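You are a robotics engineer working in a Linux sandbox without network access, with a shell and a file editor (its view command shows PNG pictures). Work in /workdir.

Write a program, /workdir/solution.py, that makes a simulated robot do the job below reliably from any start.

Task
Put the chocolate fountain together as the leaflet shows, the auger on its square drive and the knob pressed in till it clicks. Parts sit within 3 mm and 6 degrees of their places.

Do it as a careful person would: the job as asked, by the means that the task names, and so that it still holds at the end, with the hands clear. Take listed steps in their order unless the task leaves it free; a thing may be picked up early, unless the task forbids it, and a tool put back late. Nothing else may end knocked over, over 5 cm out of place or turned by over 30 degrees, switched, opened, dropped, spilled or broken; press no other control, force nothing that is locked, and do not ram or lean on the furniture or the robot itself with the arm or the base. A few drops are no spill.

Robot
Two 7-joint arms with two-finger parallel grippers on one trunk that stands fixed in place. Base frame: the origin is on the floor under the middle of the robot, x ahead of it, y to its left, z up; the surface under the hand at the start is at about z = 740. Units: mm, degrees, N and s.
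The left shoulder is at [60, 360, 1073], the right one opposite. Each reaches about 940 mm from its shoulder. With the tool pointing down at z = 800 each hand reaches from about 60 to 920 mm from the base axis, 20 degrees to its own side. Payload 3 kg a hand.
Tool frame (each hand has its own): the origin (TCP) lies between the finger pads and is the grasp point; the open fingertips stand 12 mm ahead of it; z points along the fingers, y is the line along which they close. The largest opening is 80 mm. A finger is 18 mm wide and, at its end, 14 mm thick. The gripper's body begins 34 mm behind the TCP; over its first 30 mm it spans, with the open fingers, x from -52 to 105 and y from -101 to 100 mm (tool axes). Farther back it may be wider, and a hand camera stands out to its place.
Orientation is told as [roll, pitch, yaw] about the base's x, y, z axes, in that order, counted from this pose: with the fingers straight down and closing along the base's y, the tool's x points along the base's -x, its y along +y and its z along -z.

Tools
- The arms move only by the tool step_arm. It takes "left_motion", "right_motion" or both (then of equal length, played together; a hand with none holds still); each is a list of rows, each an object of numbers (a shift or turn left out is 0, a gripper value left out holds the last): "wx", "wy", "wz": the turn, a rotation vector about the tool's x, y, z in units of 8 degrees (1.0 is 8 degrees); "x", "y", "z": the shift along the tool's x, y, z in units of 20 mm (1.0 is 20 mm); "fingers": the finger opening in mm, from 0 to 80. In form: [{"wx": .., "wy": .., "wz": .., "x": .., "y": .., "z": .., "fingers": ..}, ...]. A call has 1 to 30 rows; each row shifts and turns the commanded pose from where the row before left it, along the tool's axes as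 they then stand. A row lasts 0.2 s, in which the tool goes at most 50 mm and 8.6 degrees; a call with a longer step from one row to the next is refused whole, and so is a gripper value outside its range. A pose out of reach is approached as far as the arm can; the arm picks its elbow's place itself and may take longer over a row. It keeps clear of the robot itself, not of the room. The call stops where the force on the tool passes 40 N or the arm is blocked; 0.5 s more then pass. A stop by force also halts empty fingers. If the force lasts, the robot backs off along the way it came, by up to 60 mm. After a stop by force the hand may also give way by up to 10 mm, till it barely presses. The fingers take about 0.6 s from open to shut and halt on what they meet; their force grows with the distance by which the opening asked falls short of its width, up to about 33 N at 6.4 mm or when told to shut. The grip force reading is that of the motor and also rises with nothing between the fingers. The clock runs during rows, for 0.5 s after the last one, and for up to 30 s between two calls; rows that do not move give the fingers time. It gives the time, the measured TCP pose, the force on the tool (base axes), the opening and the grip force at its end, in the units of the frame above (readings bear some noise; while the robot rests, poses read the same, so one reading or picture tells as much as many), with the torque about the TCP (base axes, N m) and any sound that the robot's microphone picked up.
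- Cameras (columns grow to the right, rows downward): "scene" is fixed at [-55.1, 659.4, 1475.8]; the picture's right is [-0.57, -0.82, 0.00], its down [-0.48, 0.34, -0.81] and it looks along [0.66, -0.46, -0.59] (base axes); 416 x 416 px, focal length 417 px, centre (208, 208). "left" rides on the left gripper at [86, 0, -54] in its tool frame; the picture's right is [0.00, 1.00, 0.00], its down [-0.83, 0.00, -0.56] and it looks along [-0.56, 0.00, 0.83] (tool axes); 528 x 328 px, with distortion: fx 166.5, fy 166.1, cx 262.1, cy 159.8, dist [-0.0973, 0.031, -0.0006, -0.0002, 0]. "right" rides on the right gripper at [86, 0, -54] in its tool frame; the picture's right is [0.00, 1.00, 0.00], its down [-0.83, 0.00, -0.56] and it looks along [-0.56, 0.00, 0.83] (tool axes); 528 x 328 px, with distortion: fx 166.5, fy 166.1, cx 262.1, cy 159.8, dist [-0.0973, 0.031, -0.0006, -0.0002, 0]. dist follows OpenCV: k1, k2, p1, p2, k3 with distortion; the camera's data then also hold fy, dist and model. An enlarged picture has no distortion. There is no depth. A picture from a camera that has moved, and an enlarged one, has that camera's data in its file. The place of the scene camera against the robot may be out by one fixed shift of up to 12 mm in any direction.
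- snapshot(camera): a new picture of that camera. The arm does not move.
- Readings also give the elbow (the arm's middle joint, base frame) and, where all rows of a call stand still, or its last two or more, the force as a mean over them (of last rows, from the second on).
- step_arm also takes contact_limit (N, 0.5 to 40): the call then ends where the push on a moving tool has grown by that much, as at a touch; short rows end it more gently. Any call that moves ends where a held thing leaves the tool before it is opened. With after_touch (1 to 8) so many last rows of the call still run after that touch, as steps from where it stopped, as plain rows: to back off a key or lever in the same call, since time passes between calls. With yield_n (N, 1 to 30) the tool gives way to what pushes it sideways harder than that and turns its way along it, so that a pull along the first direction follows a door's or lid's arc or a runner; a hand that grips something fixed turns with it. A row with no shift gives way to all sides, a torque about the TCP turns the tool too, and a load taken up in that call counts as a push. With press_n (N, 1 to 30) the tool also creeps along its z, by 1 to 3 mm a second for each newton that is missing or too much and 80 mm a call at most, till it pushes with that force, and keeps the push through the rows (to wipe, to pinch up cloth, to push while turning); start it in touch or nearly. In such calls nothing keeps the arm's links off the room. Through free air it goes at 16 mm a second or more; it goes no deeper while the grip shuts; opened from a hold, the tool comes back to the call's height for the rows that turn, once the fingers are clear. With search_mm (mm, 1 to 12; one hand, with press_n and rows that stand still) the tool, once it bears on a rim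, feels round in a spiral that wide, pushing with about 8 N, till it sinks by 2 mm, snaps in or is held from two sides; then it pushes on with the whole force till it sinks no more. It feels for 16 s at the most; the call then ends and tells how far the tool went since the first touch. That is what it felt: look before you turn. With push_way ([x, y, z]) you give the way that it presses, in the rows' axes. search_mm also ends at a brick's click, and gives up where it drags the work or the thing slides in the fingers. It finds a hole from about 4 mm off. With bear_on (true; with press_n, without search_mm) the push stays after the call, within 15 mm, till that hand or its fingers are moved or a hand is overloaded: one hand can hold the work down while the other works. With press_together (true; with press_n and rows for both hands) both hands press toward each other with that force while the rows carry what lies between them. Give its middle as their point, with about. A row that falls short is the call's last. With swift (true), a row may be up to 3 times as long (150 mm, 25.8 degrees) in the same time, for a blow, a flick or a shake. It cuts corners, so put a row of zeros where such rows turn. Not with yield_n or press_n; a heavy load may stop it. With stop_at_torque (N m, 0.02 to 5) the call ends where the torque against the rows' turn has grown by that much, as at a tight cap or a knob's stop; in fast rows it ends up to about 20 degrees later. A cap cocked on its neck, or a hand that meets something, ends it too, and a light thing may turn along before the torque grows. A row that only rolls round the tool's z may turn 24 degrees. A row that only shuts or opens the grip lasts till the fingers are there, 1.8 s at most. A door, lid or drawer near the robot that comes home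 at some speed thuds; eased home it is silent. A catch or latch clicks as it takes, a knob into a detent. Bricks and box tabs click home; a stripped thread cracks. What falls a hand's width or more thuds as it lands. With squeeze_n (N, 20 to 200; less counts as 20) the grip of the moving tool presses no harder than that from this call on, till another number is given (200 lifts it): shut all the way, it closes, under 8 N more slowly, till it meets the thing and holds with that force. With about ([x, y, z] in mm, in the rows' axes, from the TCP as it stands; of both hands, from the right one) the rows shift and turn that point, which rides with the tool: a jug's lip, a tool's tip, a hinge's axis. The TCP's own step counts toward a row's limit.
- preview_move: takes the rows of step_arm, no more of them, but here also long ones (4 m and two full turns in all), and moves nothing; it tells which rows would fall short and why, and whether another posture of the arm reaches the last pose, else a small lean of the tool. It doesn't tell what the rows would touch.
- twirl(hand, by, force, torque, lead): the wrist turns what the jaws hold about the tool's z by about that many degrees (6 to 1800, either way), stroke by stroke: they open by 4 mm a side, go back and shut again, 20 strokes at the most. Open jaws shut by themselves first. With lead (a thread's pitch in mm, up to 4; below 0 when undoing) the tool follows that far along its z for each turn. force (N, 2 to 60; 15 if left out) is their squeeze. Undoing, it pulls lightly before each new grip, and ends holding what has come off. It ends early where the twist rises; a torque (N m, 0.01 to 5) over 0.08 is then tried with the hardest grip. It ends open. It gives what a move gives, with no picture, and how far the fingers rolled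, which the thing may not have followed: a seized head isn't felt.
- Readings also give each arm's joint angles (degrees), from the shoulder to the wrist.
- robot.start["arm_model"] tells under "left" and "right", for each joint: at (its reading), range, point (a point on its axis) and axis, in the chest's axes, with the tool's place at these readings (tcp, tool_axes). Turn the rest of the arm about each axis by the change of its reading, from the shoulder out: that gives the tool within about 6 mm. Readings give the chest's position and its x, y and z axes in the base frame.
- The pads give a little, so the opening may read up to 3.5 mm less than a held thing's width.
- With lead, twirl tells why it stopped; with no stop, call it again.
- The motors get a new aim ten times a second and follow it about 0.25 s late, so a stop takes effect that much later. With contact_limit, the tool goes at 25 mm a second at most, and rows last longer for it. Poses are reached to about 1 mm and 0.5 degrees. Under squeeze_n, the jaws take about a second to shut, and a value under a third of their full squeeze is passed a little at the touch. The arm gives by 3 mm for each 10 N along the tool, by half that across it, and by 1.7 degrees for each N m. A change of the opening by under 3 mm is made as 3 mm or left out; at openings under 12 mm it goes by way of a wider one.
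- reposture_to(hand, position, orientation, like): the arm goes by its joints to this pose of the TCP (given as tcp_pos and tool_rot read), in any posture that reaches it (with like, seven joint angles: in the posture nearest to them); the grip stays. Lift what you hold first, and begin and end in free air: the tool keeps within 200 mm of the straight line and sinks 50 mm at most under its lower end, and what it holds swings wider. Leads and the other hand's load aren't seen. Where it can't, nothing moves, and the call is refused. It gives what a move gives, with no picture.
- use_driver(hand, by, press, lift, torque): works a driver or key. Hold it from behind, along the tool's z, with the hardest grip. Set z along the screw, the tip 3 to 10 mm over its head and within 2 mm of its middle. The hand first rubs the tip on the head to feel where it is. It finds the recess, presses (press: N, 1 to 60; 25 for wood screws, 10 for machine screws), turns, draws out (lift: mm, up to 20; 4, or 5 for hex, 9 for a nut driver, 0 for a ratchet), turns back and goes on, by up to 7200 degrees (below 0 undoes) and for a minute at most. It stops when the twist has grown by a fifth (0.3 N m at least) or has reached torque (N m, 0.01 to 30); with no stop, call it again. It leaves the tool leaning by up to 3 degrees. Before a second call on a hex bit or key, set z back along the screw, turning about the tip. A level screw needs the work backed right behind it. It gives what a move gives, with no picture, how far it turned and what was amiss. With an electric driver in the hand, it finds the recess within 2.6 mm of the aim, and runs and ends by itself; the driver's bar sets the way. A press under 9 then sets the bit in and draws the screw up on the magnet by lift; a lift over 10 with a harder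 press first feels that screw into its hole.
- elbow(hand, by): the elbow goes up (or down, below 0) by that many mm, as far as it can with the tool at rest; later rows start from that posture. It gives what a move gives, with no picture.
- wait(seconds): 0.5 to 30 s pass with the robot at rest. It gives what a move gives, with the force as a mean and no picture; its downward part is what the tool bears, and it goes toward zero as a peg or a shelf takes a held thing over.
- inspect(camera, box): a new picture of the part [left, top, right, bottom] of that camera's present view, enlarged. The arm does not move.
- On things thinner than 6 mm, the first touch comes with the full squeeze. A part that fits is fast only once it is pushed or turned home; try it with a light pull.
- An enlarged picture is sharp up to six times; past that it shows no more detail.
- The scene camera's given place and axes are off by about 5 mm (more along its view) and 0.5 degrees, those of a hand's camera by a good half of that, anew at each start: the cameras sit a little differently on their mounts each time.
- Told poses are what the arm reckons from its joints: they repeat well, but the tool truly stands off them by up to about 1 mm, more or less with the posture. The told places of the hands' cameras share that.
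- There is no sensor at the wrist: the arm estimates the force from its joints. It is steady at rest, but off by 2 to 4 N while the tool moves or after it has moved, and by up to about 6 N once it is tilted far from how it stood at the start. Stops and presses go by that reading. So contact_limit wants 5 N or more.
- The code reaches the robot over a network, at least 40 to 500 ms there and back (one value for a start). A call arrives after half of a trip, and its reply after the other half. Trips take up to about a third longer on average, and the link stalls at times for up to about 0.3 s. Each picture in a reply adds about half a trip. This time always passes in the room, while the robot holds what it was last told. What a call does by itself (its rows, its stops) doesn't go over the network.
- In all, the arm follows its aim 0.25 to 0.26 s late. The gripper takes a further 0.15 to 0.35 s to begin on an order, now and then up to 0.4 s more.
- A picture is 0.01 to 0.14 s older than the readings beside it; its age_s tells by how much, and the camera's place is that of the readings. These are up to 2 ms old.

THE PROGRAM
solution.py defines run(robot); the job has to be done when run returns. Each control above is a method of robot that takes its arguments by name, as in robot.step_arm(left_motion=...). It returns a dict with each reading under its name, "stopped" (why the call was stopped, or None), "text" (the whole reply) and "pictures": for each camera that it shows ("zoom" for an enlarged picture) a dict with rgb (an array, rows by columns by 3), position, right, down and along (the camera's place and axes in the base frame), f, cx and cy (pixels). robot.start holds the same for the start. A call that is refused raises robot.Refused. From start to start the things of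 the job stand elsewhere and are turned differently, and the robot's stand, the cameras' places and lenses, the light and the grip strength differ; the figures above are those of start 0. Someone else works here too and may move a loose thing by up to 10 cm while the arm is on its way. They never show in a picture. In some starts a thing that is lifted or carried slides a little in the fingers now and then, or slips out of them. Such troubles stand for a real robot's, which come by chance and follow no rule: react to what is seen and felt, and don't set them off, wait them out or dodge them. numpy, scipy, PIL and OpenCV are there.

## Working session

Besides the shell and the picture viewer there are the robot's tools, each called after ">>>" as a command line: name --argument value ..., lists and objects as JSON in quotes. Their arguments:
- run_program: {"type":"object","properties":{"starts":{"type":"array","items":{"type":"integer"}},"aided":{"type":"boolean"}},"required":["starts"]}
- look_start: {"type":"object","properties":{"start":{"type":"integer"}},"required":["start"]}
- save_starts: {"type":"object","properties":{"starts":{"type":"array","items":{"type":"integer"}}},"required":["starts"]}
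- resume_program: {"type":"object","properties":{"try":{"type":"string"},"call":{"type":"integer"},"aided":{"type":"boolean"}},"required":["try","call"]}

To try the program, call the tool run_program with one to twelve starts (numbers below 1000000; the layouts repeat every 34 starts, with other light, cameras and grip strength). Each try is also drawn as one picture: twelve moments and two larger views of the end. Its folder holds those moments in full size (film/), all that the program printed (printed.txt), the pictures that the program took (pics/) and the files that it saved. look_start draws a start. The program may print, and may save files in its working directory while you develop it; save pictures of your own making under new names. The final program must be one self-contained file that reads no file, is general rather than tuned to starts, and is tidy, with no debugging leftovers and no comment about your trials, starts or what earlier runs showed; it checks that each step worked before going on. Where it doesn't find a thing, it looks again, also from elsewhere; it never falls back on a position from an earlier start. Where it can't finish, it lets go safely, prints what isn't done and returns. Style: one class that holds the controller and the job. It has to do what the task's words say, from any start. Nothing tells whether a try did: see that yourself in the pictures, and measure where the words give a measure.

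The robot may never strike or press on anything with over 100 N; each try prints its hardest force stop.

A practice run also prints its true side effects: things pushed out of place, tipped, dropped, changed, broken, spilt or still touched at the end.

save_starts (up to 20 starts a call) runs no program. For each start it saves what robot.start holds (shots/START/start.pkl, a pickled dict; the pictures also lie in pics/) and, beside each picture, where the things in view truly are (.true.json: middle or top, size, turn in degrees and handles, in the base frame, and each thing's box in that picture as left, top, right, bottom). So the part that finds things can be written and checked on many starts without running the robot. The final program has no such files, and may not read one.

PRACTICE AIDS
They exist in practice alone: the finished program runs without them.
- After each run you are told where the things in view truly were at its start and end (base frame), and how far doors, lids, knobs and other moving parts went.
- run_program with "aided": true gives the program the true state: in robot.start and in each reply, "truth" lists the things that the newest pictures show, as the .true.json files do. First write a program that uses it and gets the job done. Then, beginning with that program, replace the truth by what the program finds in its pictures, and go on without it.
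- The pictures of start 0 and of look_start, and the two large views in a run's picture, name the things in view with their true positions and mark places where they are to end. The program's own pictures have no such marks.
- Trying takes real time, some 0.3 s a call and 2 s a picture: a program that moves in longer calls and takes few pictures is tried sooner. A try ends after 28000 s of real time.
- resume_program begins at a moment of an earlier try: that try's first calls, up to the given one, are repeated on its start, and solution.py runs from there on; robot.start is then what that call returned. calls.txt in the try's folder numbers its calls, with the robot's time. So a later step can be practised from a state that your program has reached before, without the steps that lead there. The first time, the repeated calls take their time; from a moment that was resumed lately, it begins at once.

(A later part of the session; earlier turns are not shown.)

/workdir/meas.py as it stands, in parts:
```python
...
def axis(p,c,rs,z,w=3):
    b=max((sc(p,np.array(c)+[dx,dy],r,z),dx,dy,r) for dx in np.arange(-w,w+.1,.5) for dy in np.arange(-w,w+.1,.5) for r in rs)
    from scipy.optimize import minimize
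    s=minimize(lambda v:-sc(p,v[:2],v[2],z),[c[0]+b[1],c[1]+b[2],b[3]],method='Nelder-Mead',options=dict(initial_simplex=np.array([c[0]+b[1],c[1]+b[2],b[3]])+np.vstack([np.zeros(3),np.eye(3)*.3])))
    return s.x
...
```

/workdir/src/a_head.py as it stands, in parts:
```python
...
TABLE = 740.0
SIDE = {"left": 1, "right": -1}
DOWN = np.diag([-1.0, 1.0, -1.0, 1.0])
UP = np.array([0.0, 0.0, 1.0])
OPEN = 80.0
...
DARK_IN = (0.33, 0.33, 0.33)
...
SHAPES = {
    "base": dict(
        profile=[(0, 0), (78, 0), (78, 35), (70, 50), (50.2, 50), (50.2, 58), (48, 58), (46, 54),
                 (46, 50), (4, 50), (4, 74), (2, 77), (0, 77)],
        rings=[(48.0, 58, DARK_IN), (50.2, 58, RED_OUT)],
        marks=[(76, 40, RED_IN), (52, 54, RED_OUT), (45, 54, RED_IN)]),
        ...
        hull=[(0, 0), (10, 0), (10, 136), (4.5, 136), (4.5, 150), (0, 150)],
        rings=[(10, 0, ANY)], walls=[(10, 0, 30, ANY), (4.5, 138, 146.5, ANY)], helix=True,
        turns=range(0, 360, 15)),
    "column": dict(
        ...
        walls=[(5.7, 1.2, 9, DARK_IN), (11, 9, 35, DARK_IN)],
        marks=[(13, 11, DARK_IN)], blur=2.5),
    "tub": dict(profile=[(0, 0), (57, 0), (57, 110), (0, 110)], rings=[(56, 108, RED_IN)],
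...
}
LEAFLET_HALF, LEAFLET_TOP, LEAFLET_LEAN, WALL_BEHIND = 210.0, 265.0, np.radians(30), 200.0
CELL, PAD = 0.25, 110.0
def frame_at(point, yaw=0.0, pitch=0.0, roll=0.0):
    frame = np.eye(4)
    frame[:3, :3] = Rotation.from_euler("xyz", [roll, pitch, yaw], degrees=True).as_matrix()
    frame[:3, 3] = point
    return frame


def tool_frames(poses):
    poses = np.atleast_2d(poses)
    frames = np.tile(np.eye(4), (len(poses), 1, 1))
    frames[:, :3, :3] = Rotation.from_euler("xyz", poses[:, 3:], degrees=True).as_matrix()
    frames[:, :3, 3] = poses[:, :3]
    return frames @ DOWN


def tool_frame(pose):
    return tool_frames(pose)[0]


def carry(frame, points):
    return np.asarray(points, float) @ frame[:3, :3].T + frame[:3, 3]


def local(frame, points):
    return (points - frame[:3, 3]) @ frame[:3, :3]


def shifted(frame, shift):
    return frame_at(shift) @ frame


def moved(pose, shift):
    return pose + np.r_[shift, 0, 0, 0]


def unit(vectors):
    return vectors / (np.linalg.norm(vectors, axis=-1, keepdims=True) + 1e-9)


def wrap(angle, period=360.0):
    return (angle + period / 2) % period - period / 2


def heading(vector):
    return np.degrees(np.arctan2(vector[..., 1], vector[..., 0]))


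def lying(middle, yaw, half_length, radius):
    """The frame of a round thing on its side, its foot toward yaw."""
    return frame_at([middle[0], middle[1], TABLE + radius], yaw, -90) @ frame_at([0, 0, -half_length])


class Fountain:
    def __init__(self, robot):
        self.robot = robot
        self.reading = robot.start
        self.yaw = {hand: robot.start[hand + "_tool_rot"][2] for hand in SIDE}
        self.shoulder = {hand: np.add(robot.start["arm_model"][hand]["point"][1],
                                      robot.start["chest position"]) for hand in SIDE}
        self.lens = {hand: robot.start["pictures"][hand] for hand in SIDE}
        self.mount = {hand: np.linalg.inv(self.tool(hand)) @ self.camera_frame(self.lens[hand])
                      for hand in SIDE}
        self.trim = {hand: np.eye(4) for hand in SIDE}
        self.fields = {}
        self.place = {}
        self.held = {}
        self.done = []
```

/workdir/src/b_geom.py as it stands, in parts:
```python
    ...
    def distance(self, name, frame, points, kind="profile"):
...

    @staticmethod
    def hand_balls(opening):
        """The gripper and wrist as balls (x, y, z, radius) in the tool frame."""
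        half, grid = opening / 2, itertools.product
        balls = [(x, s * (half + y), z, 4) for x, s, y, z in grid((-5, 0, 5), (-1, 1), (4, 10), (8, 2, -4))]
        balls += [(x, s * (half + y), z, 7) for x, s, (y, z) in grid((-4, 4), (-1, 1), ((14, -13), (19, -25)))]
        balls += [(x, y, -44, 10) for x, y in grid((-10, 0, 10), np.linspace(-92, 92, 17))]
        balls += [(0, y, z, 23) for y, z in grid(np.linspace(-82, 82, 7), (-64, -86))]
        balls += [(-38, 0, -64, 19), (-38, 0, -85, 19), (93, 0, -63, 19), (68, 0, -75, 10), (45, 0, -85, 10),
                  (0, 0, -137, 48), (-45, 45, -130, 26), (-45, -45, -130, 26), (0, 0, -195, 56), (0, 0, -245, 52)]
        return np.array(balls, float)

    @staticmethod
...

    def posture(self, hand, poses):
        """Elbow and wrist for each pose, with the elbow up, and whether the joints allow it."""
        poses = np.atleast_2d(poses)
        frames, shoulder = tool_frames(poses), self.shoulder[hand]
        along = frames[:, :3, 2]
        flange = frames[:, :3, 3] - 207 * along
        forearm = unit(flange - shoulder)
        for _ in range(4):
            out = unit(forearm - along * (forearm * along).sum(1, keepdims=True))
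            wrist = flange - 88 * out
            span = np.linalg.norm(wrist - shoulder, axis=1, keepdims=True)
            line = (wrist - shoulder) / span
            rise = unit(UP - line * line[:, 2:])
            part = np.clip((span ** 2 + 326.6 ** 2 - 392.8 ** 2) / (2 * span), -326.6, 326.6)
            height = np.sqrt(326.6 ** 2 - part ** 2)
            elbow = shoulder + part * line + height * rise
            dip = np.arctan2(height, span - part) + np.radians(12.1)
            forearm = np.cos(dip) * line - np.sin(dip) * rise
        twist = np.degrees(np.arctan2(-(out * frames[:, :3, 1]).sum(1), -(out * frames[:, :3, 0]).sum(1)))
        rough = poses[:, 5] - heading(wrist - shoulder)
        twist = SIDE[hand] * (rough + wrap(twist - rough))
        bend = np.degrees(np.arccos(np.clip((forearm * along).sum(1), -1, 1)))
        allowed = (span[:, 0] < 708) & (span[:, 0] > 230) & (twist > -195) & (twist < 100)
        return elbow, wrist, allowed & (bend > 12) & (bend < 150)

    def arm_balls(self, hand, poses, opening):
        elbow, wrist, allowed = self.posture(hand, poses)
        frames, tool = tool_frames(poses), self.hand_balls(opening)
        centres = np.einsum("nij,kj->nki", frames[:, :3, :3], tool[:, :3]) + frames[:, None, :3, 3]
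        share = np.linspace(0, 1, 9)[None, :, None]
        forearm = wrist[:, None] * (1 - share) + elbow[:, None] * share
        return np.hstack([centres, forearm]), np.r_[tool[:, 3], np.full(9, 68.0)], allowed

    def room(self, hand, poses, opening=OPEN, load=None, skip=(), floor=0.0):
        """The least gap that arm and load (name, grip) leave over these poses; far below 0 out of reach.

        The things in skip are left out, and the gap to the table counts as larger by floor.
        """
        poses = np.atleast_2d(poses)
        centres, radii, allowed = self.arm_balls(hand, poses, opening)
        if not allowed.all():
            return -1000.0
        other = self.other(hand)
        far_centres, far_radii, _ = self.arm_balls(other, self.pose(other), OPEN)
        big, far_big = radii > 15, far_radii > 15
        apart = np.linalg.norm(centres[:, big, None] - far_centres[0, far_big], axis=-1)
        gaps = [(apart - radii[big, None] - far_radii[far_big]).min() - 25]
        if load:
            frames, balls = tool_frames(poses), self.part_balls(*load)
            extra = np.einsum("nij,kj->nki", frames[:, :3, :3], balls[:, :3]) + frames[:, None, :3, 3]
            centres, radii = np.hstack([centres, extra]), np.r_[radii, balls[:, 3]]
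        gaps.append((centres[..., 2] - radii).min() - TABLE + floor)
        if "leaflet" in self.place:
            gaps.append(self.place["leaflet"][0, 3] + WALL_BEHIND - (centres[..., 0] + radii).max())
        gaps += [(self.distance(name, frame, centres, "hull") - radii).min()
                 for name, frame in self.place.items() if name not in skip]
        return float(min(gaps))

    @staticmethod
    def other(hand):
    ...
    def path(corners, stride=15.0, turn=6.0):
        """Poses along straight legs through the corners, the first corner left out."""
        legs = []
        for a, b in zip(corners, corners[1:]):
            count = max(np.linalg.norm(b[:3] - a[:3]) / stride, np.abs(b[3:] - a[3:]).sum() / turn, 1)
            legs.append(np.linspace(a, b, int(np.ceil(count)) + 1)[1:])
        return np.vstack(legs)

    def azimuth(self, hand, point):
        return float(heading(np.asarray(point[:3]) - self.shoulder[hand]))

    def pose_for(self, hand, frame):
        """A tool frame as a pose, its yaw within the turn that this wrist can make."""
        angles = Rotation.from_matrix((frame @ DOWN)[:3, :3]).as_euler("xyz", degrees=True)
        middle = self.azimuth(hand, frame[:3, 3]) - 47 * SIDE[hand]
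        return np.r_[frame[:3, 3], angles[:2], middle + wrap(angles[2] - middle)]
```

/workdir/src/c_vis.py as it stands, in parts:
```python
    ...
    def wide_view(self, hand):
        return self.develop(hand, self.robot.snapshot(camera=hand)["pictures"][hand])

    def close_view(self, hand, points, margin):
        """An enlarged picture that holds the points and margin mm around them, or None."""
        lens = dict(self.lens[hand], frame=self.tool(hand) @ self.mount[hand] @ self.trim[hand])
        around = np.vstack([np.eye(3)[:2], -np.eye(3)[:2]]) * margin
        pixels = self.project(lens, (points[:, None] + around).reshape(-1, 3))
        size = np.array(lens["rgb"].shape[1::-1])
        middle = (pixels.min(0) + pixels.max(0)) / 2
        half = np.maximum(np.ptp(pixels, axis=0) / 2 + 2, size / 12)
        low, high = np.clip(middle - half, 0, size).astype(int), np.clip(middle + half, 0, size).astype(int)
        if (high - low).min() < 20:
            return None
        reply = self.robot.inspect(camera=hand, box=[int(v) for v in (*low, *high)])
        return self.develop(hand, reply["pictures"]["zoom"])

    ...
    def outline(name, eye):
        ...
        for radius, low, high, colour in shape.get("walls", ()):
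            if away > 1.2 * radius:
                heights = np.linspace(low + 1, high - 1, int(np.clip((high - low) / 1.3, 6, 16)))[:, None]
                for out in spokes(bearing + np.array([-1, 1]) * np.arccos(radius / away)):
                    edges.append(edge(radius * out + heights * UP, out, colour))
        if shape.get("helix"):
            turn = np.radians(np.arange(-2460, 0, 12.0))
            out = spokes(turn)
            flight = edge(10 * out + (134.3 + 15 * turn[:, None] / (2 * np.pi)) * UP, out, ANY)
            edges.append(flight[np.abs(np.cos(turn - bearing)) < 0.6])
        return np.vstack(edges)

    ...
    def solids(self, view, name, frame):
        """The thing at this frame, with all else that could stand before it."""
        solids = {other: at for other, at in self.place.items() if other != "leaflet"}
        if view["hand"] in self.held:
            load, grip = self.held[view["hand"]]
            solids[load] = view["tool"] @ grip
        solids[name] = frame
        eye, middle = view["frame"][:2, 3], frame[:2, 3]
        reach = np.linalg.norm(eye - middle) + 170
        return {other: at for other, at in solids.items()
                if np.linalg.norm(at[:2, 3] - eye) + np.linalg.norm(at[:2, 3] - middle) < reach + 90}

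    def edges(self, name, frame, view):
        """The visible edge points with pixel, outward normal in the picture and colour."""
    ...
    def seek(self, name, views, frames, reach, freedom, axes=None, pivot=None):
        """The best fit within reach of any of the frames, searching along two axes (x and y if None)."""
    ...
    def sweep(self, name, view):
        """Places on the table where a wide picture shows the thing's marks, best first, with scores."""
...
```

View /tmp/m.png

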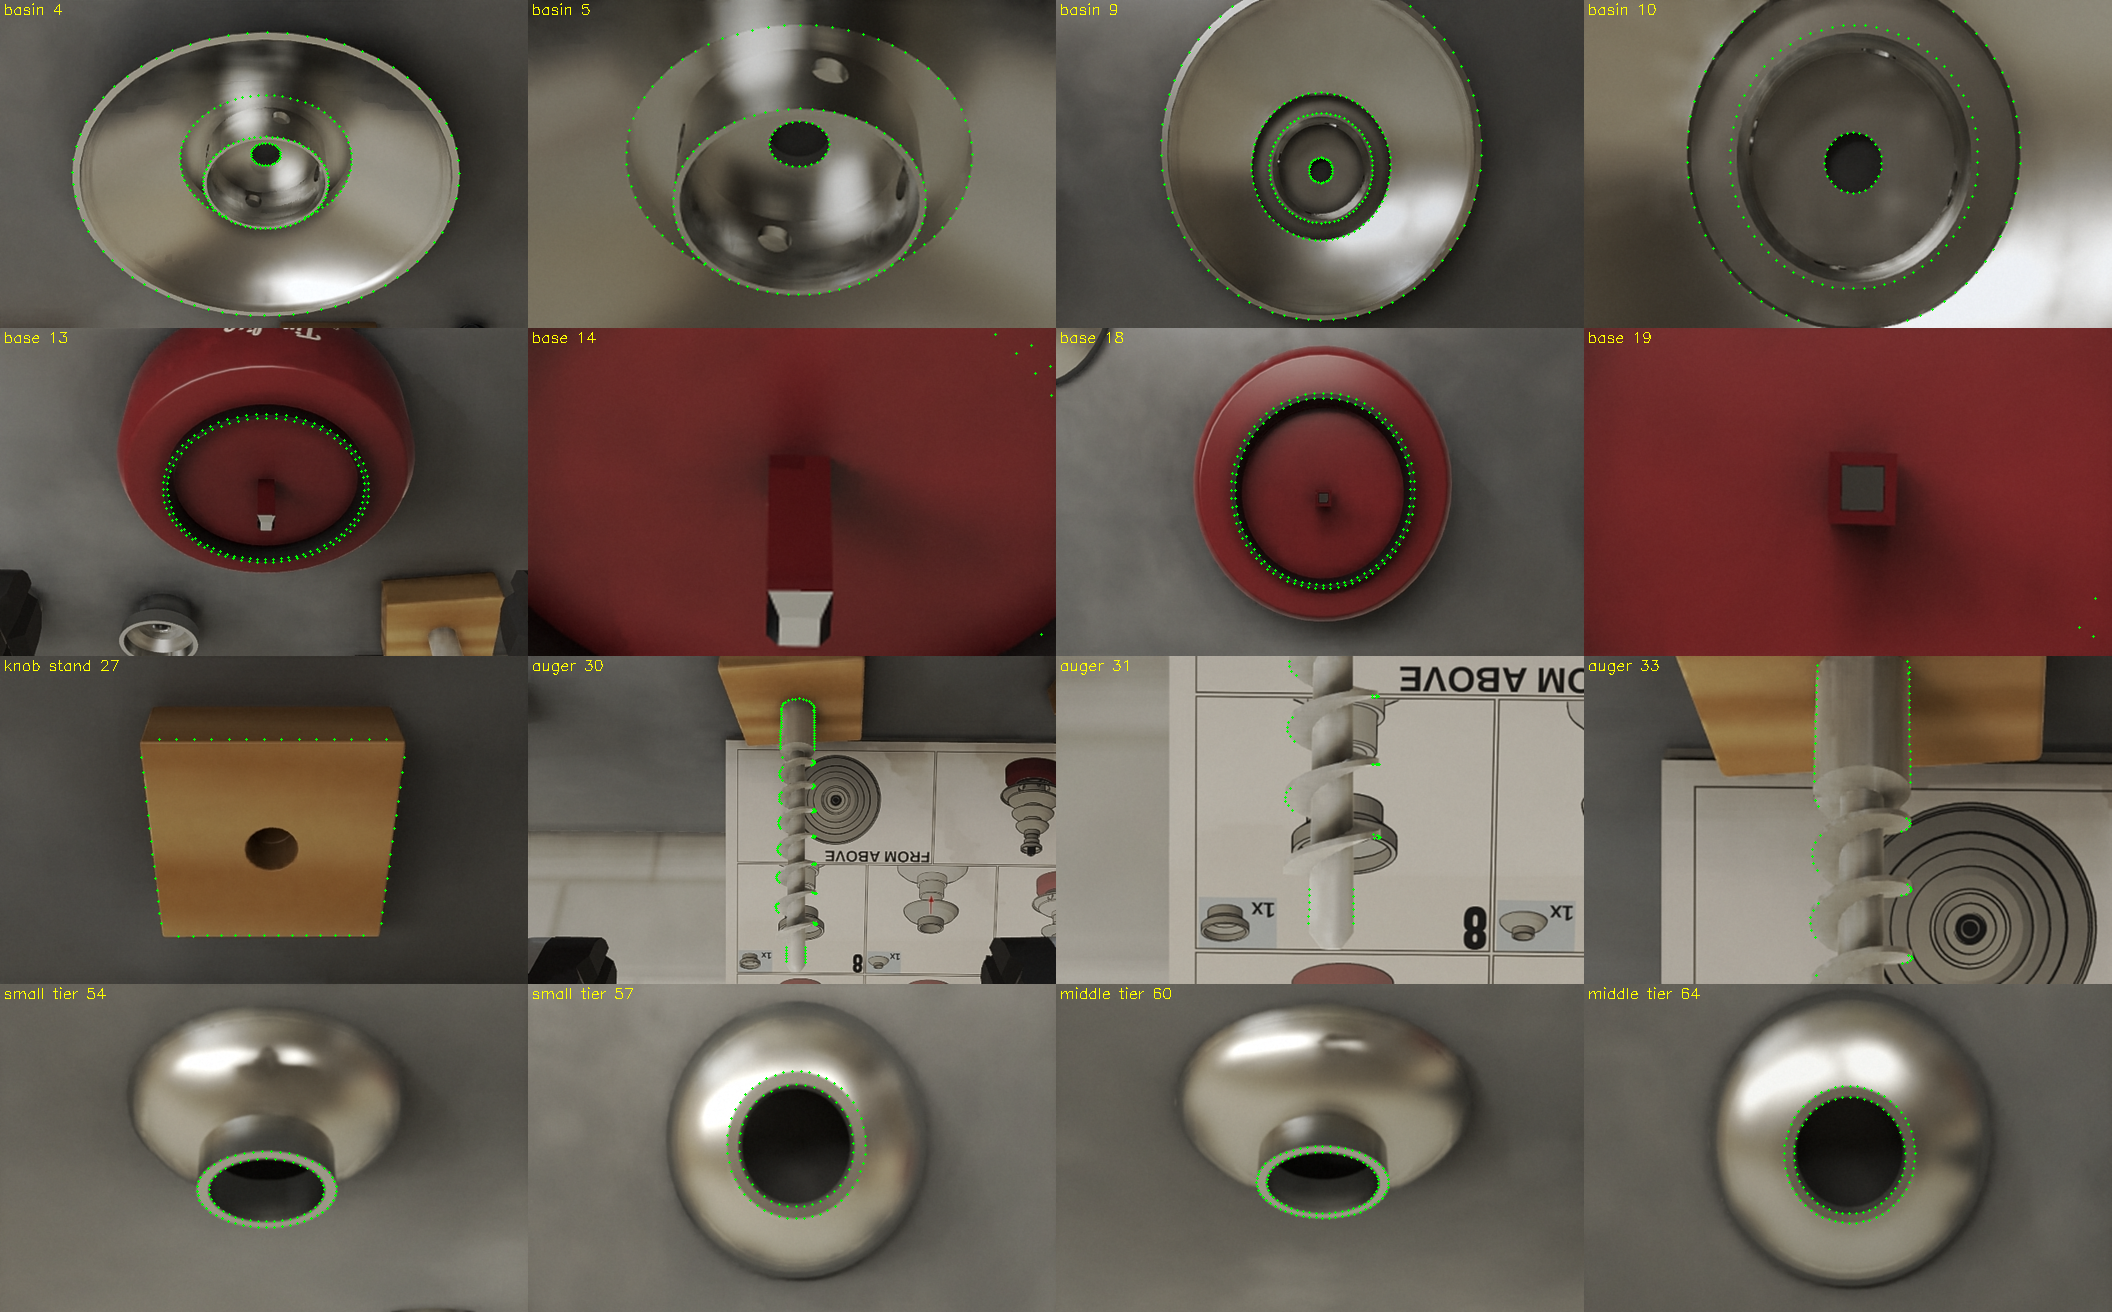

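View /tmp/m2.png

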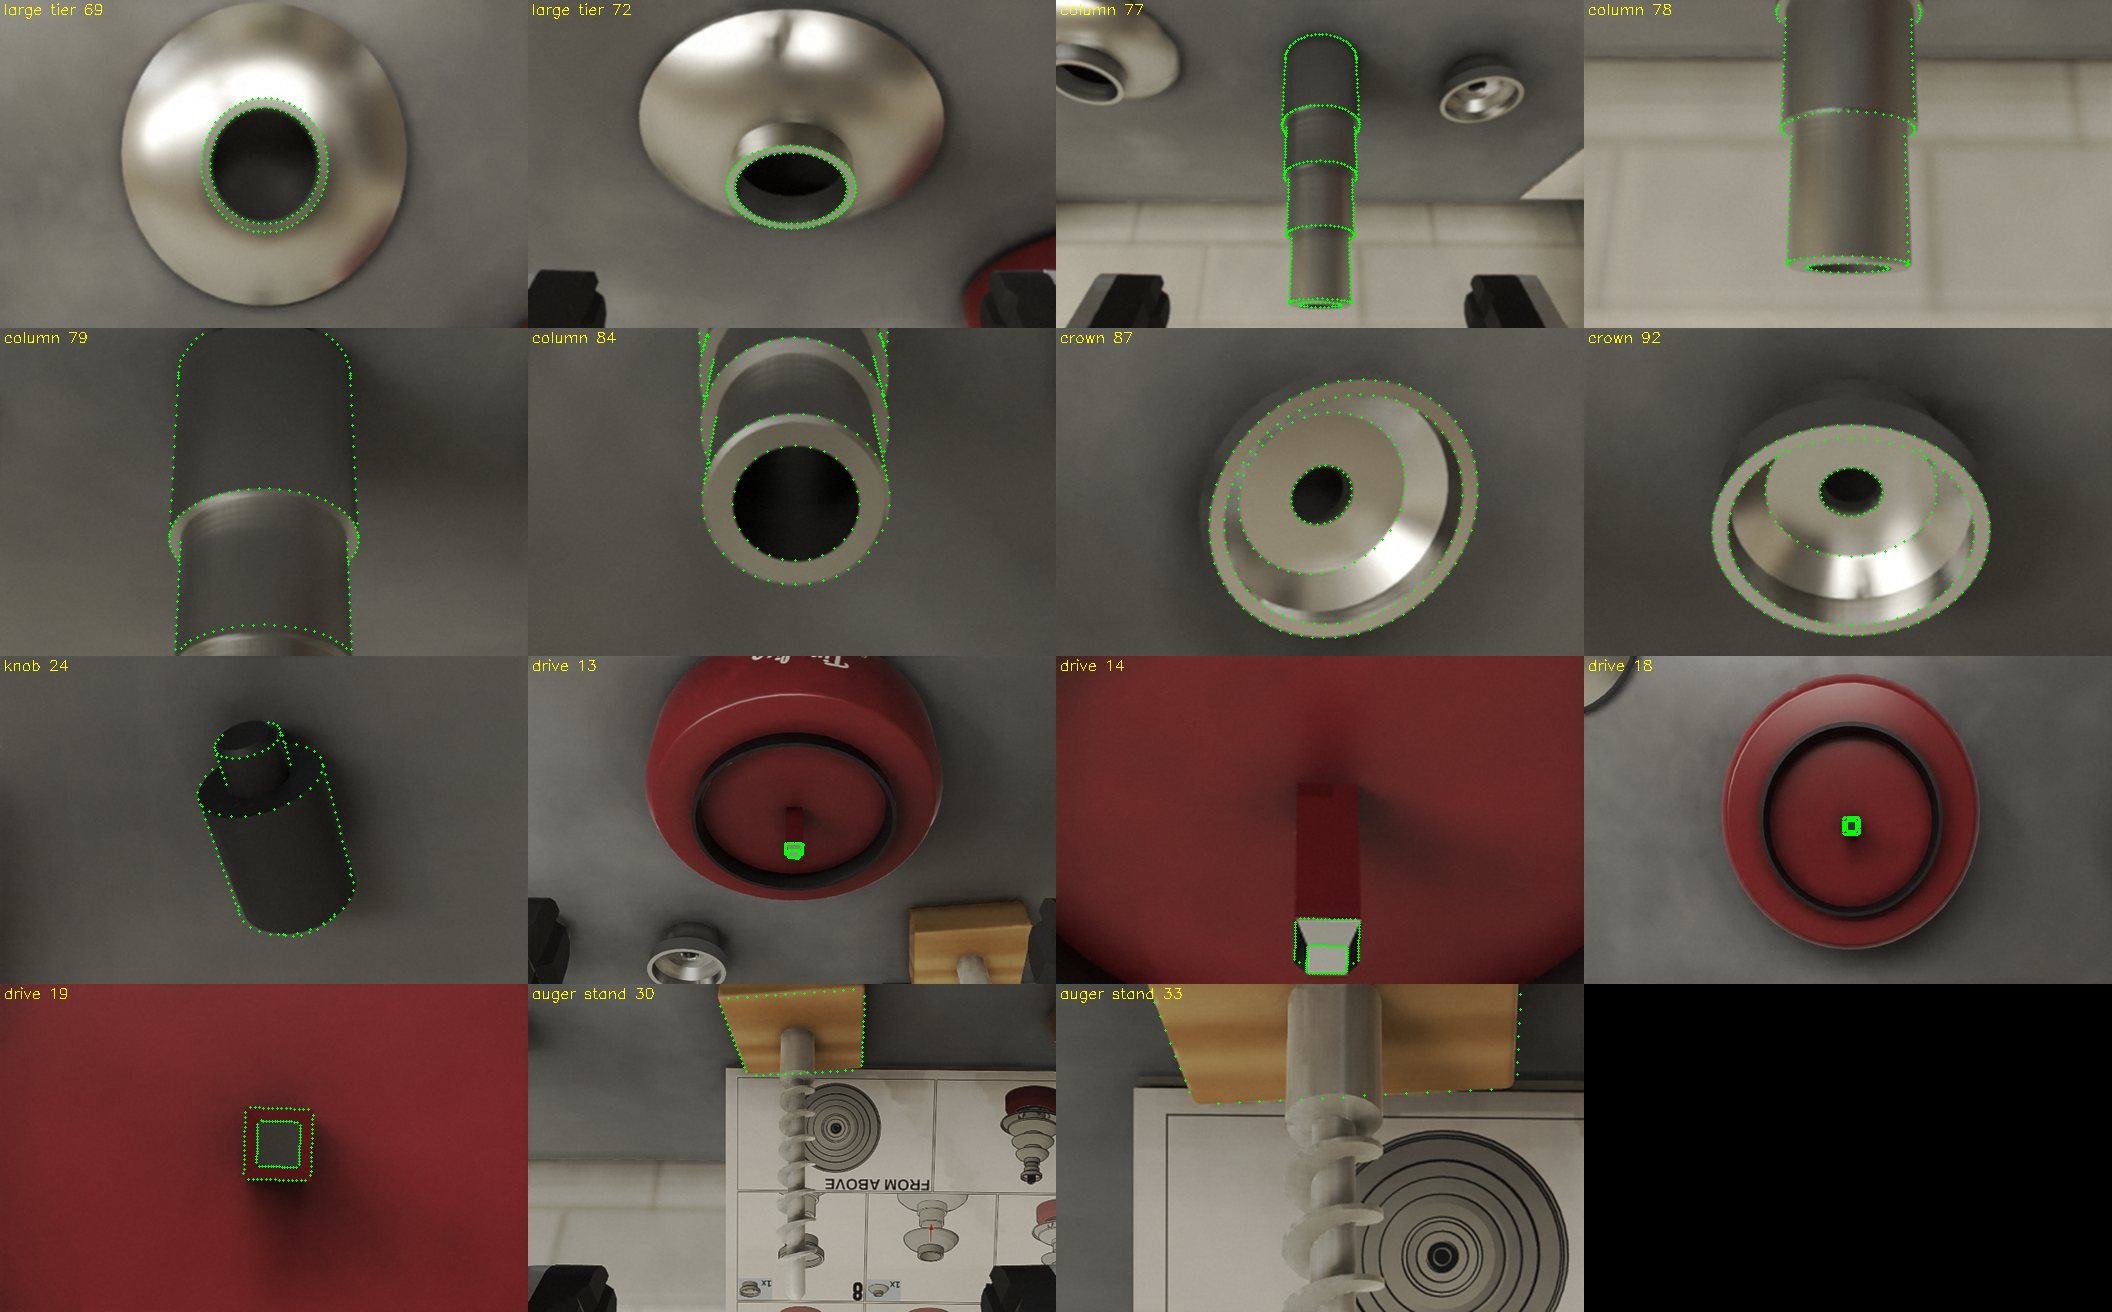

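```bash
cd /workdir; python3 - <<'E'
import re
s=open('src/b_geom.py').read()
a=s.index('    def room(self'); b=s.index('    @staticmethod\n    def other')
s=s[:a]+'''    def room(self, hand, poses, opening=OPEN, load=None, skip=(), floor=0.0):
        """The gap that arm and load (name, grip) leave at each pose; far below 0 out of reach.

        The things in skip are left out, and the gap to the table counts as larger by floor.
        """
        poses = np.atleast_2d(poses)
        centres, radii, allowed = self.arm_balls(hand, poses, opening)
        result, centres = np.full(len(poses), -1000.0), centres[allowed]
        if not allowed.any():
            return result
        far_centres, far_radii, _ = self.arm_balls(OTHER[hand], self.pose(OTHER[hand]), OPEN)
        big, far_big = radii > 15, far_radii > 15
        apart = np.linalg.norm(centres[:, big, None] - far_centres[0, far_big], axis=-1)
        gaps = [(apart - radii[big, None] - far_radii[far_big]).min((1, 2)) - 25]
        if load:
            extra = self.carry_all(tool_frames(poses[allowed]), self.skin(*load))
            centres, radii = np.hstack([centres, extra]), np.r_[radii, np.zeros(extra.shape[1])]
        gaps.append((centres[..., 2] - radii).min(1) - TABLE + floor)
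        if "leaflet" in self.place:
            gaps.append(self.place["leaflet"][0, 3] + WALL_BEHIND - (centres[..., 0] + radii).max(1))
        gaps += [(self.distance(name, frame, centres, "hull") - radii).min(1)
                 for name, frame in self.place.items() if name not in skip]
        result[allowed] = np.min(gaps, axis=0)
        return result

'''+s[s.index('    @staticmethod\n    def path'):]
a=s.index('    @staticmethod\n    def part_balls'); b=s.index('    def posture')
s=s[:a]+'''    @staticmethod
    def skin(name, frame):
        """Points spread over a thing's surface."""
        corners = np.array(SHAPES[name].get("hull", SHAPES[name]["profile"]), float)
        points = []
        for a, b in zip(corners, np.roll(corners, 1, 0)):
            for radius, z in np.linspace(a, b, int(np.linalg.norm(b - a) / 18) + 1, endpoint=False):
                turn = np.linspace(0, 2 * np.pi, int(radius / 3) + 4, endpoint=False)
                points += [(radius * np.cos(t), radius * np.sin(t), z) for t in turn]
        return carry(frame, points)

'''+s[b:]
s=s.replace('''        frames, tool = tool_frames(poses), self.hand_balls(opening)
        centres = np.einsum("nij,kj->nki", frames[:, :3, :3], tool[:, :3]) + frames[:, None, :3, 3]
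''','''        tool = self.hand_balls(opening)
        centres = carry(tool_frames(poses), tool[:, :3])
''').replace('self.carry_all(','carry(')
open('src/b_geom.py','w').write(s)
s=open('src/a_head.py').read()
s=s.replace('''    return np.asarray(points, float) @ frame[:3, :3].T + frame[:3, 3]''','''    """Points given in a frame (or in each of a stack of frames), in the frame's parent."""
    origin = frame[:3, 3] if frame.ndim == 2 else frame[:, None, :3, 3]
    return np.asarray(points, float) @ np.swapaxes(frame[..., :3, :3], -1, -2) + origin''')
s=s.replace('''SIDE = {"left": 1, "right": -1}
''','''SIDE = {"left": 1, "right": -1}
OTHER = {"left": "right", "right": "left"}
''')
s=s.replace('''def lying(middle, yaw, half_length, radius):
    """The frame of a round thing on its side, its foot toward yaw."""
    return frame_at([middle[0], middle[1], TABLE + radius], yaw, -90) @ frame_at([0, 0, -half_length])
''','''def lean(frame):
    return np.degrees(np.arccos(np.clip(frame[2, 2], -1, 1)))


def middle_of(name, frame):
    return carry(frame, UP * max(z for _, z in SHAPES[name]["profile"]) / 2)


def resting(name, point, yaw):
    """A thing's frame on the table; the knob lies on its side, its peg toward yaw."""
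    if name == "knob":
        return frame_at([point[0], point[1], TABLE + 11], yaw, -90) @ frame_at(-19.5 * UP)
    return frame_at([point[0], point[1], TABLE], yaw)
''')
s=s.replace('''marks=[(13, 11, DARK_IN)], blur=2.5),''','''marks=[(13, 11, DARK_IN)], blur=2.5, turns=range(0, 360, 15), enough=0.35),''')
s=s.replace('''helix=True,
        turns=range(0, 360, 15)),''','''helix=True, enough=0.4),''')
s=s.replace('''LEAFLET_HALF, LEAFLET_TOP''','''
# The leaflet's steps. onto: what the part is aimed at. seat: its foot's height over the table when
# home. entry: that height where it first meets the fountain. tip: how low the fingertips take it.
STEPS = {
    "basin": dict(onto="base", seat=50, entry=77, tip=16.5, width=59, spare=9, pitches=(0, -10, 10)),
    "auger": dict(onto="drive", seat=54, entry=77, tip=112, width=20),
    "column": dict(onto="basin", seat=54, entry=204, tip=140, width=33),
    "large tier": dict(onto="column", seat=94, entry=222, tip=21, width=53, slides=70),
    "middle tier": dict(onto="column", seat=131, entry=222, tip=21, width=47, slides=35),
    "small tier": dict(onto="column", seat=168, entry=222, tip=21, width=41, slides=5),
    "crown": dict(onto="column", seat=213, entry=222, tip=14, width=56),
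    "knob": dict(onto="crown", seat=217, entry=240, width=22, slides=4),
}
SOUGHT = ("base", "basin", "large tier", "middle tier", "small tier", "knob stand", "auger stand", "crown",
          "column", "tub", "leaflet", "knob")
LEAFLET_HALF, LEAFLET_TOP''')
s=s.replace("        self.done = []\n","        self.proof = {}\n        self.stack = [\"base\"]\n")
open('src/a_head.py','w').write(s)
s=open('src/c_vis.py').read()
s=s.replace('134.3 + 15','136.2 + 15')
open('src/c_vis.py','w').write(s)
E
cat > src/d_mot.py <<'E'
    # ---- readings and moves ----

    def pose(self, hand):
        roll, pitch, yaw = self.reading[hand + "_tool_rot"]
        return np.r_[self.reading[hand + "_tcp_pos"], roll, pitch, self.yaw[hand] + wrap(yaw - self.yaw[hand])]

    def tool(self, hand):
        return tool_frame(self.pose(hand))

    def opening(self, hand):
        return self.reading[hand + "_grip_width"]

    def command(self, hand, rows, **options):
        """Play the rows; gives why they stopped early, or None."""
        self.reading = self.robot.step_arm(**{hand + "_motion": rows}, **options)
        self.yaw[hand] = self.pose(hand)[5]
        if hand in self.held and self.opening(hand) < self.held[hand]["width"] - 5:
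            raise RuntimeError(f"the {self.held[hand]['name']} slipped out of the fingers")
        return self.reading["stopped"]

    def fingers(self, hand, opening):
        self.command(hand, [{"fingers": float(min(opening, OPEN))}, {}, {}])

    def glide(self, hand, goal, stride=40.0, **options):
        """Move straight to a pose; gives why it stopped early, or None."""
        poses = self.path([self.pose(hand), goal], stride, 7.0)
        for leg in np.array_split(poses, -(-len(poses) // 24)):
            frames = tool_frames(np.vstack([self.pose(hand), leg]))
            steps = np.linalg.inv(frames[:-1]) @ frames[1:]
            turns = Rotation.from_matrix(steps[:, :3, :3]).as_rotvec(degrees=True)
            rows = [dict(zip(("x", "y", "z", "wx", "wy", "wz"), map(float, numbers)))
                    for numbers in np.hstack([steps[:, :3, 3] / 20, turns / 8])]
            stopped = self.command(hand, rows + [{}], **options)
            if stopped:
                return stopped
        return None

    def move(self, hand, goal, stride=40.0, **options):
        """Move straight through free air, and make sure of having arrived."""
        for _ in range(3):
            stopped = self.glide(hand, goal, stride, **options)
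            if stopped:
                raise RuntimeError(f"the {hand} arm was stopped: {stopped}")
            miss = np.abs(self.pose(hand) - goal)
            if miss[:3].max() < 4 and miss[3:].max() < 2:
                return
        raise RuntimeError(f"the {hand} arm fell short")

    def settle(self, hand, goal, tip=(0, 0, 0)):
        """Move to a pose near by, and trim it till the tool's point tip is just in place."""
        self.move(hand, goal, 15.0)
        for _ in range(3):
            miss = carry(tool_frame(goal), tip) - carry(self.tool(hand), tip)
            if np.linalg.norm(miss[:2]) < 0.3 and abs(miss[2]) < 1:
                break
            self.move(hand, moved(self.pose(hand), miss))

    def rise(self, hand, height):
        self.move(hand, moved(self.pose(hand), height * UP), 15.0)

    def load(self, hand):
        return (self.held[hand]["name"], self.held[hand]["grip"]) if hand in self.held else None

    def route(self, hand, goal):
        """Corners of the shortest of a few ways to the goal that leaves room, or None."""
        start = self.pose(hand)
        opening, load = self.opening(hand), self.load(hand)
        ends = np.clip(self.room(hand, [start, goal], opening, load), -30, None)
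        ways = [[start, goal]]
        for height in max(start[2], goal[2]) + np.arange(0, 260, 35):
            up, over = (np.r_[pose[:2], height, pose[3:]] for pose in (start, goal))
            between = (up + over) / 2
            inward = unit(np.r_[self.shoulder[hand][:2] - between[:2], 0])
            ways += [[start, up, goal], [start, over, goal], [start, up, over, goal], [start, between, goal]]
            for pull in (80, 180):
                corner = moved(between, pull * inward)
                ways += [[start, corner, goal], [start, up, corner, over, goal]]
            low, high = moved(start, 45 * UP), moved(goal, 45 * UP)
            ways += [[start, low, moved(up, 110 * inward), moved(over, 110 * inward), high, goal]]
        ways.sort(key=lambda way: len(self.path(way)))
        for margin in (35, 20, 8):
            for way in ways:
                poses = self.path(way)
                near = [gap + 0.25 * np.linalg.norm(poses[:, :3] - end[:3], axis=1) - 3
                        for gap, end in zip(ends, (start, goal))]
                if self.posture(hand, poses[2:-1].reshape(-1, 6))[2].all() and (
                        np.maximum(self.room(hand, poses, opening, load), -30)
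                        >= np.minimum(margin, np.minimum(*near))).all():
                    return way[1:]
        return None

    def travel(self, hand, goal):
        way = self.route(hand, goal)
        if way is None:
            raise RuntimeError(f"no free way for the {hand} arm")
        for corner in way:
            if np.abs(corner - self.pose(hand)).max() > 2:
                self.move(hand, corner, 30.0 if hand in self.held else 45.0)

    def park(self, hand):
        goal = np.array([340.0, 470 * SIDE[hand], 1080, 0, 0, 0])
        if np.abs(goal - self.pose(hand)).max() > 20:
            self.travel(hand, goal)

E
cat > src/e_look.py <<'E'
    # ---- finding things ----

    def lens_at(self, hand, pose):
        """What the hand's camera would be at this pose."""
        tool = tool_frame(pose)
        return dict(self.lens[hand], frame=tool @ self.mount[hand] @ self.trim[hand], hand=hand, tool=tool,
                    opening=self.opening(hand))

    def measure(self, hand, name, frames, reach, freedom, **search):
        """Fit a thing near any of the frames in a new enlarged picture; gives its frame, or None."""
        lens = self.lens_at(hand, self.pose(hand))
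        points = np.vstack([self.edges(name, frame, lens)[0] for frame in frames[::1 + len(frames) // 5]])
        view = self.close_view(hand, points, reach + 3) if len(points) > 15 else None
        if view is None:
            return None
        frame, quality = self.seek(name, [view], frames, reach, freedom, **search)
        if quality < SHAPES[name].get("enough", 0.55):
            return None
        self.proof[name] = view
        return frame

    def locate(self, hand, name, point, reach):
        """Fit a thing that rests on the table near the point, and keep its place."""
        turns = SHAPES[name].get("turns", [0])
        sure = hand in self.calibrated
        freedom = [4, 4, 0.2 if sure else 5, 0.01, 0.01, 10 if len(turns) > 1 else 0.01]
        frame = self.measure(hand, name, [resting(name, point, yaw) for yaw in turns], reach, freedom)
        if frame is not None:
            self.keep(name, frame)
        return frame is not None

    def keep(self, name, frame):
        """Note a thing's place on the table, and that of what stands on it."""
        if name == "knob":
            self.place[name] = resting(name, middle_of(name, frame), heading(-frame[:3, 2]))
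        elif name == "base":
            self.restack(frame[:2, 3])
        else:
            self.place[name] = resting(name, frame[:3, 3], heading(frame[:3, 0]))
        if name == "auger stand" and "auger" not in self.stack:
            self.place["auger"] = shifted(self.place[name], 22 * UP)

    def restack(self, axis):
        """Note the fountain, as far as it is built, as standing on this axis."""
        for name in self.stack:
            height = STEPS[name]["seat"] if name in STEPS else 0
            self.place[name] = frame_at([*axis, TABLE + height], self.turned.get(name, 0))

    def spot(self, hand, names):
        """Look for the things in a wide picture, and confirm each in an enlarged one."""
        view = self.wide_view(hand)
        for name in names:
            if name == "leaflet":
                self.spot_leaflet(view)
                continue
            size = max(radius for radius, _ in SHAPES[name]["profile"])
            taken = [(other, at) for other, at in self.place.items() if other != name]
            guesses = [point for score, point in self.sweep(name, view)
                       if score > 0.3 and abs(point[1] - view["frame"][1, 3]) < 290
                       and all(np.linalg.norm(middle_of(other, at)[:2] - point[:2])
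                               > 0.7 * (size + max(radius for radius, _ in SHAPES[other]["profile"]))
                               for other, at in taken if other != "leaflet")
                       and ("leaflet" not in self.place or name == "tub"
                            or self.distance("leaflet", self.place["leaflet"], point[None])[0] > 0)]
            any(self.locate(hand, name, point, 16) for point in guesses[:2])

    def spot_leaflet(self, view):
        tiles = [frame_at([x, view["frame"][1, 3] + y, TABLE]) for x in range(700, 1100, 110)
                 for y in range(-220, 221, 110)]
        frame, quality = self.seek("leaflet", [view], tiles, 60, [9, 9, 0.01, 0.01, 0.01, 3])
        if quality > 0.7:
            self.place["leaflet"] = frame

    def survey(self, names, needed):
        """Look from one station after another till the needed things among the names are found."""
        stations = [(640, 140, 1050, 12), (640, 400, 1050, 12), (730, 270, 1090, 0), (520, 270, 1050, 12),
                    (730, 40, 1090, 0), (700, 500, 1090, 0), (480, 20, 1050, 20)]
        for number, (x, y, z, pitch) in enumerate(stations):
            for hand in sorted(SIDE, key=lambda h: -abs(self.pose(h)[1])):
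                missing = [name for name in names if name not in self.place]
                if not missing or number > 1 and not set(missing) & set(needed):
                    return
                goal = np.array([x, y * SIDE[hand], z, 0, pitch, 0], float)
                if self.route(hand, goal) is None:
                    self.park(OTHER[hand])
                if self.route(hand, goal) is not None:
                    self.travel(hand, goal)
                    self.spot(hand, missing)
        missing = [name for name in needed if name not in self.place]
        if missing:
            raise RuntimeError("can't find the " + ", ".join(missing))

    def vantage(self, hand, point, back, yaw):
        """A roomy pose that has the point about back mm ahead of the fingers, turned near yaw."""
        poses, costs = [], []
        for turn, pitch, more in itertools.product(range(-180, 180, 15), (0, -15, 15, -30, 30), (0, 35, 80)):
            tool = frame_at(point, yaw + turn, pitch) @ DOWN @ frame_at(-(back + more) * UP)
            poses.append(self.pose_for(hand, tool))
            costs.append(abs(poses[-1][5] - yaw) + 1.5 * abs(pitch) + 0.8 * more)
        gaps = self.room(hand, poses, self.opening(hand), self.load(hand))
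        if gaps.max() < 10:
            raise RuntimeError(f"the {hand} arm has no room to look")
        return poses[int(np.argmin(costs + 8 * np.maximum(25 - gaps, 0) + 1000 * (gaps < 10)))]

    def calibrate(self, hand):
        """Find how the camera sits on the hand, from views of the base's ring from several sides."""
        self.park(OTHER[hand])
        sights, spread = [], np.array([4, 4, 6, 0.35, 0.35, 0.35])

        def misses(x):
            trim = frame_at(x[:3], *x[3:6])
            seen = np.array([carry(told @ trim, point) for told, point in sights])
            return np.r_[((seen - [*x[6:], TABLE + 58]) / [0.3, 0.3, 0.4]).ravel(), x[:6] / spread]

        for back, turn in ((190, 70), (55, 70), (55, -10), (190, -60), (55, -100), (90, -170)):
            ring = carry(self.place["base"], 58 * UP)
            self.travel(hand, self.vantage(hand, ring, back, self.azimuth(hand, ring) + turn * SIDE[hand]))
            lens = self.lens_at(hand, self.pose(hand))["frame"]
            depths = [0] if sights else [-8, -4, 0, 4, 8]
            frames = [shifted(self.place["base"], depth * unit(ring - lens[:3, 3])) for depth in depths]
            frame = self.measure(hand, "base", frames, 12, [6, 6, 6, 0.01, 0.01, 0.01])
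            if frame is None:
                continue
            view = self.proof["base"]
            sights.append((view["told"], local(view["frame"], carry(frame, 58 * UP))))
            fit = least_squares(misses, np.r_[np.zeros(6), ring[:2]], loss="soft_l1", f_scale=2.0)
            self.trim[hand] = frame_at(fit.x[:3], *fit.x[3:6])
            self.restack(fit.x[6:])
        if len(sights) < 4 or np.abs(fit.fun).max() > 8:
            raise RuntimeError(f"the {hand} camera's views of the base disagree")
        self.calibrated.add(hand)
        for name, view in list(self.proof.items()):
            if view["hand"] == hand and name not in self.stack and name in self.place:
                view["frame"] = view["told"] @ self.trim[hand]
                frame, quality = self.seek(name, [view], [self.place[name]], 10, [4, 4, 0.2, 0.01, 0.01, 3])
                if quality > SHAPES[name].get("enough", 0.55):
                    self.keep(name, frame)

E
python3 - <<'E'
s=open('/workdir/src/a_head.py').read()
s=s.replace("        self.proof = {}\n","        self.calibrated = set()\n        self.turned = {}\n        self.proof = {}\n")
open('/workdir/src/a_head.py','w').write(s)
s=open('/workdir/src/c_vis.py').read()
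s=s.replace('''        lens = dict(self.lens[hand], frame=self.tool(hand) @ self.mount[hand] @ self.trim[hand])
''','''        lens = self.lens_at(hand, self.pose(hand))
''').replace('''load, grip = self.held[view["hand"]]''','''load, grip = self.load(view["hand"])''')
open('/workdir/src/c_vis.py','w').write(s)
E
cat > dbg.py <<'E'


import pickle as _pk, time as _tm, json as _js, traceback as _tb
np.set_printoptions(suppress=True, linewidth=200, precision=1)
_LOG = []; _TRUTH = {}; _LINES = []
_NM = {'fountain base':'base','fountain basin':'basin','fountain column':'column','large fountain tier':'large tier','middle fountain tier':'middle tier','small fountain tier':'small tier','fountain crown':'crown','crown knob':'knob','chocolate drops tub':'tub'}
def _say(*a):
    _LINES.append(' '.join(str(x) for x in a))
    with open('log.txt', 'a') as f: f.write(_LINES[-1] + '\n')
class _Spy:
    def __init__(s, r): s.r = r; s.start = r.start; s.Refused = r.Refused; s.n = 0; s.see(r.start); s.clock = 0
    def see(s, rep):
        for t in rep.get('truth') or []: _TRUTH[_NM.get(t['name'], t['name'])] = t
    def __getattr__(s, k):
        def call(**kw):
            s.n += 1
            rep = getattr(s.r, k)(**kw); s.see(rep); s.clock = rep.get('clock', s.clock)
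            if k == 'step_arm':
                h = 'left' if 'left_motion' in kw else 'right'
                o = {a: b for a, b in kw.items() if 'motion' not in a}
                snd = [l for l in rep['text'].split('\n') if any(w in l.lower() for w in ('sound', 'click', 'thud', 'hear', 'felt', 'search', 'sank'))]
                _say(f"   #{s.n} t{s.clock:.0f} {h[0]} n{len(kw[h+'_motion'])}", np.array(rep[h+'_tcp_pos']), np.array(rep[h+'_tool_rot']), 'F', np.array(rep[h+'_ft_force']), 'w', rep[h+'_grip_width'], o or '', ('STOP ' + rep['stopped']) if rep['stopped'] else '', *snd)
            return rep
        return call
def _wrap(name):
    f = getattr(Fountain, name)
    def g(self, *a, **k):
        _say('>>', name, *[x for x in a if isinstance(x, str)])
        try: return f(self, *a, **k)
        except RuntimeError as e:
            if not getattr(e, 'said', 0): _say('!!', name, e); e.said = 1
            raise
    setattr(Fountain, name, g)
for _n in ('survey', 'calibrate', 'pick', 'put', 'relay', 'press_knob', 'recover', 'check', 'park', 'find_again', 'fit'):
    if hasattr(Fountain, _n): _wrap(_n)
_seek = Fountain.seek
def _seek2(self, name, views, frames, reach, freedom, **k):
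    t = _tm.process_time()
    F, q = _seek(self, name, views, frames, reach, freedom, **k)
    v = views[0]; tr = _TRUTH.get(name); ex = ''
    m = middle_of(name, F) if name in SHAPES else F[:3, 3]
    if tr: ex = f"truth d{m - np.array(tr['centre'])} yaw {tr.get('yaw')} tilt {tr.get('tilt')}"
    _say(f"  #{self.robot.n} seek {name} {v['hand'][0]} q{q:.2f}", F[:3, 3], f"lean {lean(F):.1f} yaw {heading(-F[:3,2]) if lean(F)>45 else heading(F[:3,0]):.1f} d", F[:3, 3] - frames[len(frames)//2][:3, 3], ex, f"{_tm.process_time()-t:.1f}s")
    _LOG.append(dict(n=self.robot.n, name=name, view={a: b for a, b in v.items() if a not in ('rgb', 'tone', 'slope')}, frames=frames, reach=reach, freedom=freedom, k=k, F=F, q=q, place=dict(self.place), held={a: dict(b) for a, b in self.held.items()}, truth=tr))
    return F, q
Fountain.seek = _seek2
def _dump(c):
    _pk.dump(dict(log=_LOG, state={k: v for k, v in c.__dict__.items() if k in ('trim', 'place', 'stack', 'calibrated', 'turned', 'held')}, truth=_TRUTH), open('log.pkl', 'wb'))
def run(robot):
    c = Fountain(_Spy(robot))
    try: _main(c)
    except Exception:
        _say(_tb.format_exc()); print(_tb.format_exc()[-600:])
    finally: _dump(c)
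    print('clock', round(c.robot.clock), 'calls', c.robot.n, 'cpu', round(_tm.process_time()), *[l for l in _LINES if l.startswith('!!')][:6])
E
cat > build.sh <<'E'
#!/bin/bash
# usage: build.sh [mainfile]  (dev build with logging)
cd /workdir; cat src/*.py dbg.py ${1:-m_all.py} > solution.py; python3 -c "import ast;ast.parse(open('solution.py').read())"
E
chmod +x build.sh
cat > m1.py <<'E'
def _main(c):
    c.survey(SOUGHT, [n for n in SOUGHT if n not in ('tub',)])
    for h in SIDE:
        c.calibrate(h); _say('trim', c.trim[h][:3,3], Rotation.from_matrix(c.trim[h][:3,:3]).as_rotvec(degrees=True).round(2).tolist())
    for n,f in c.place.items():
        if n in _TRUTH and n in SHAPES: _say('PLACE', n, middle_of(n,f)-np.array(_TRUTH[n]['centre']))
E
./build.sh m1.py
```

```text
(no output)
```

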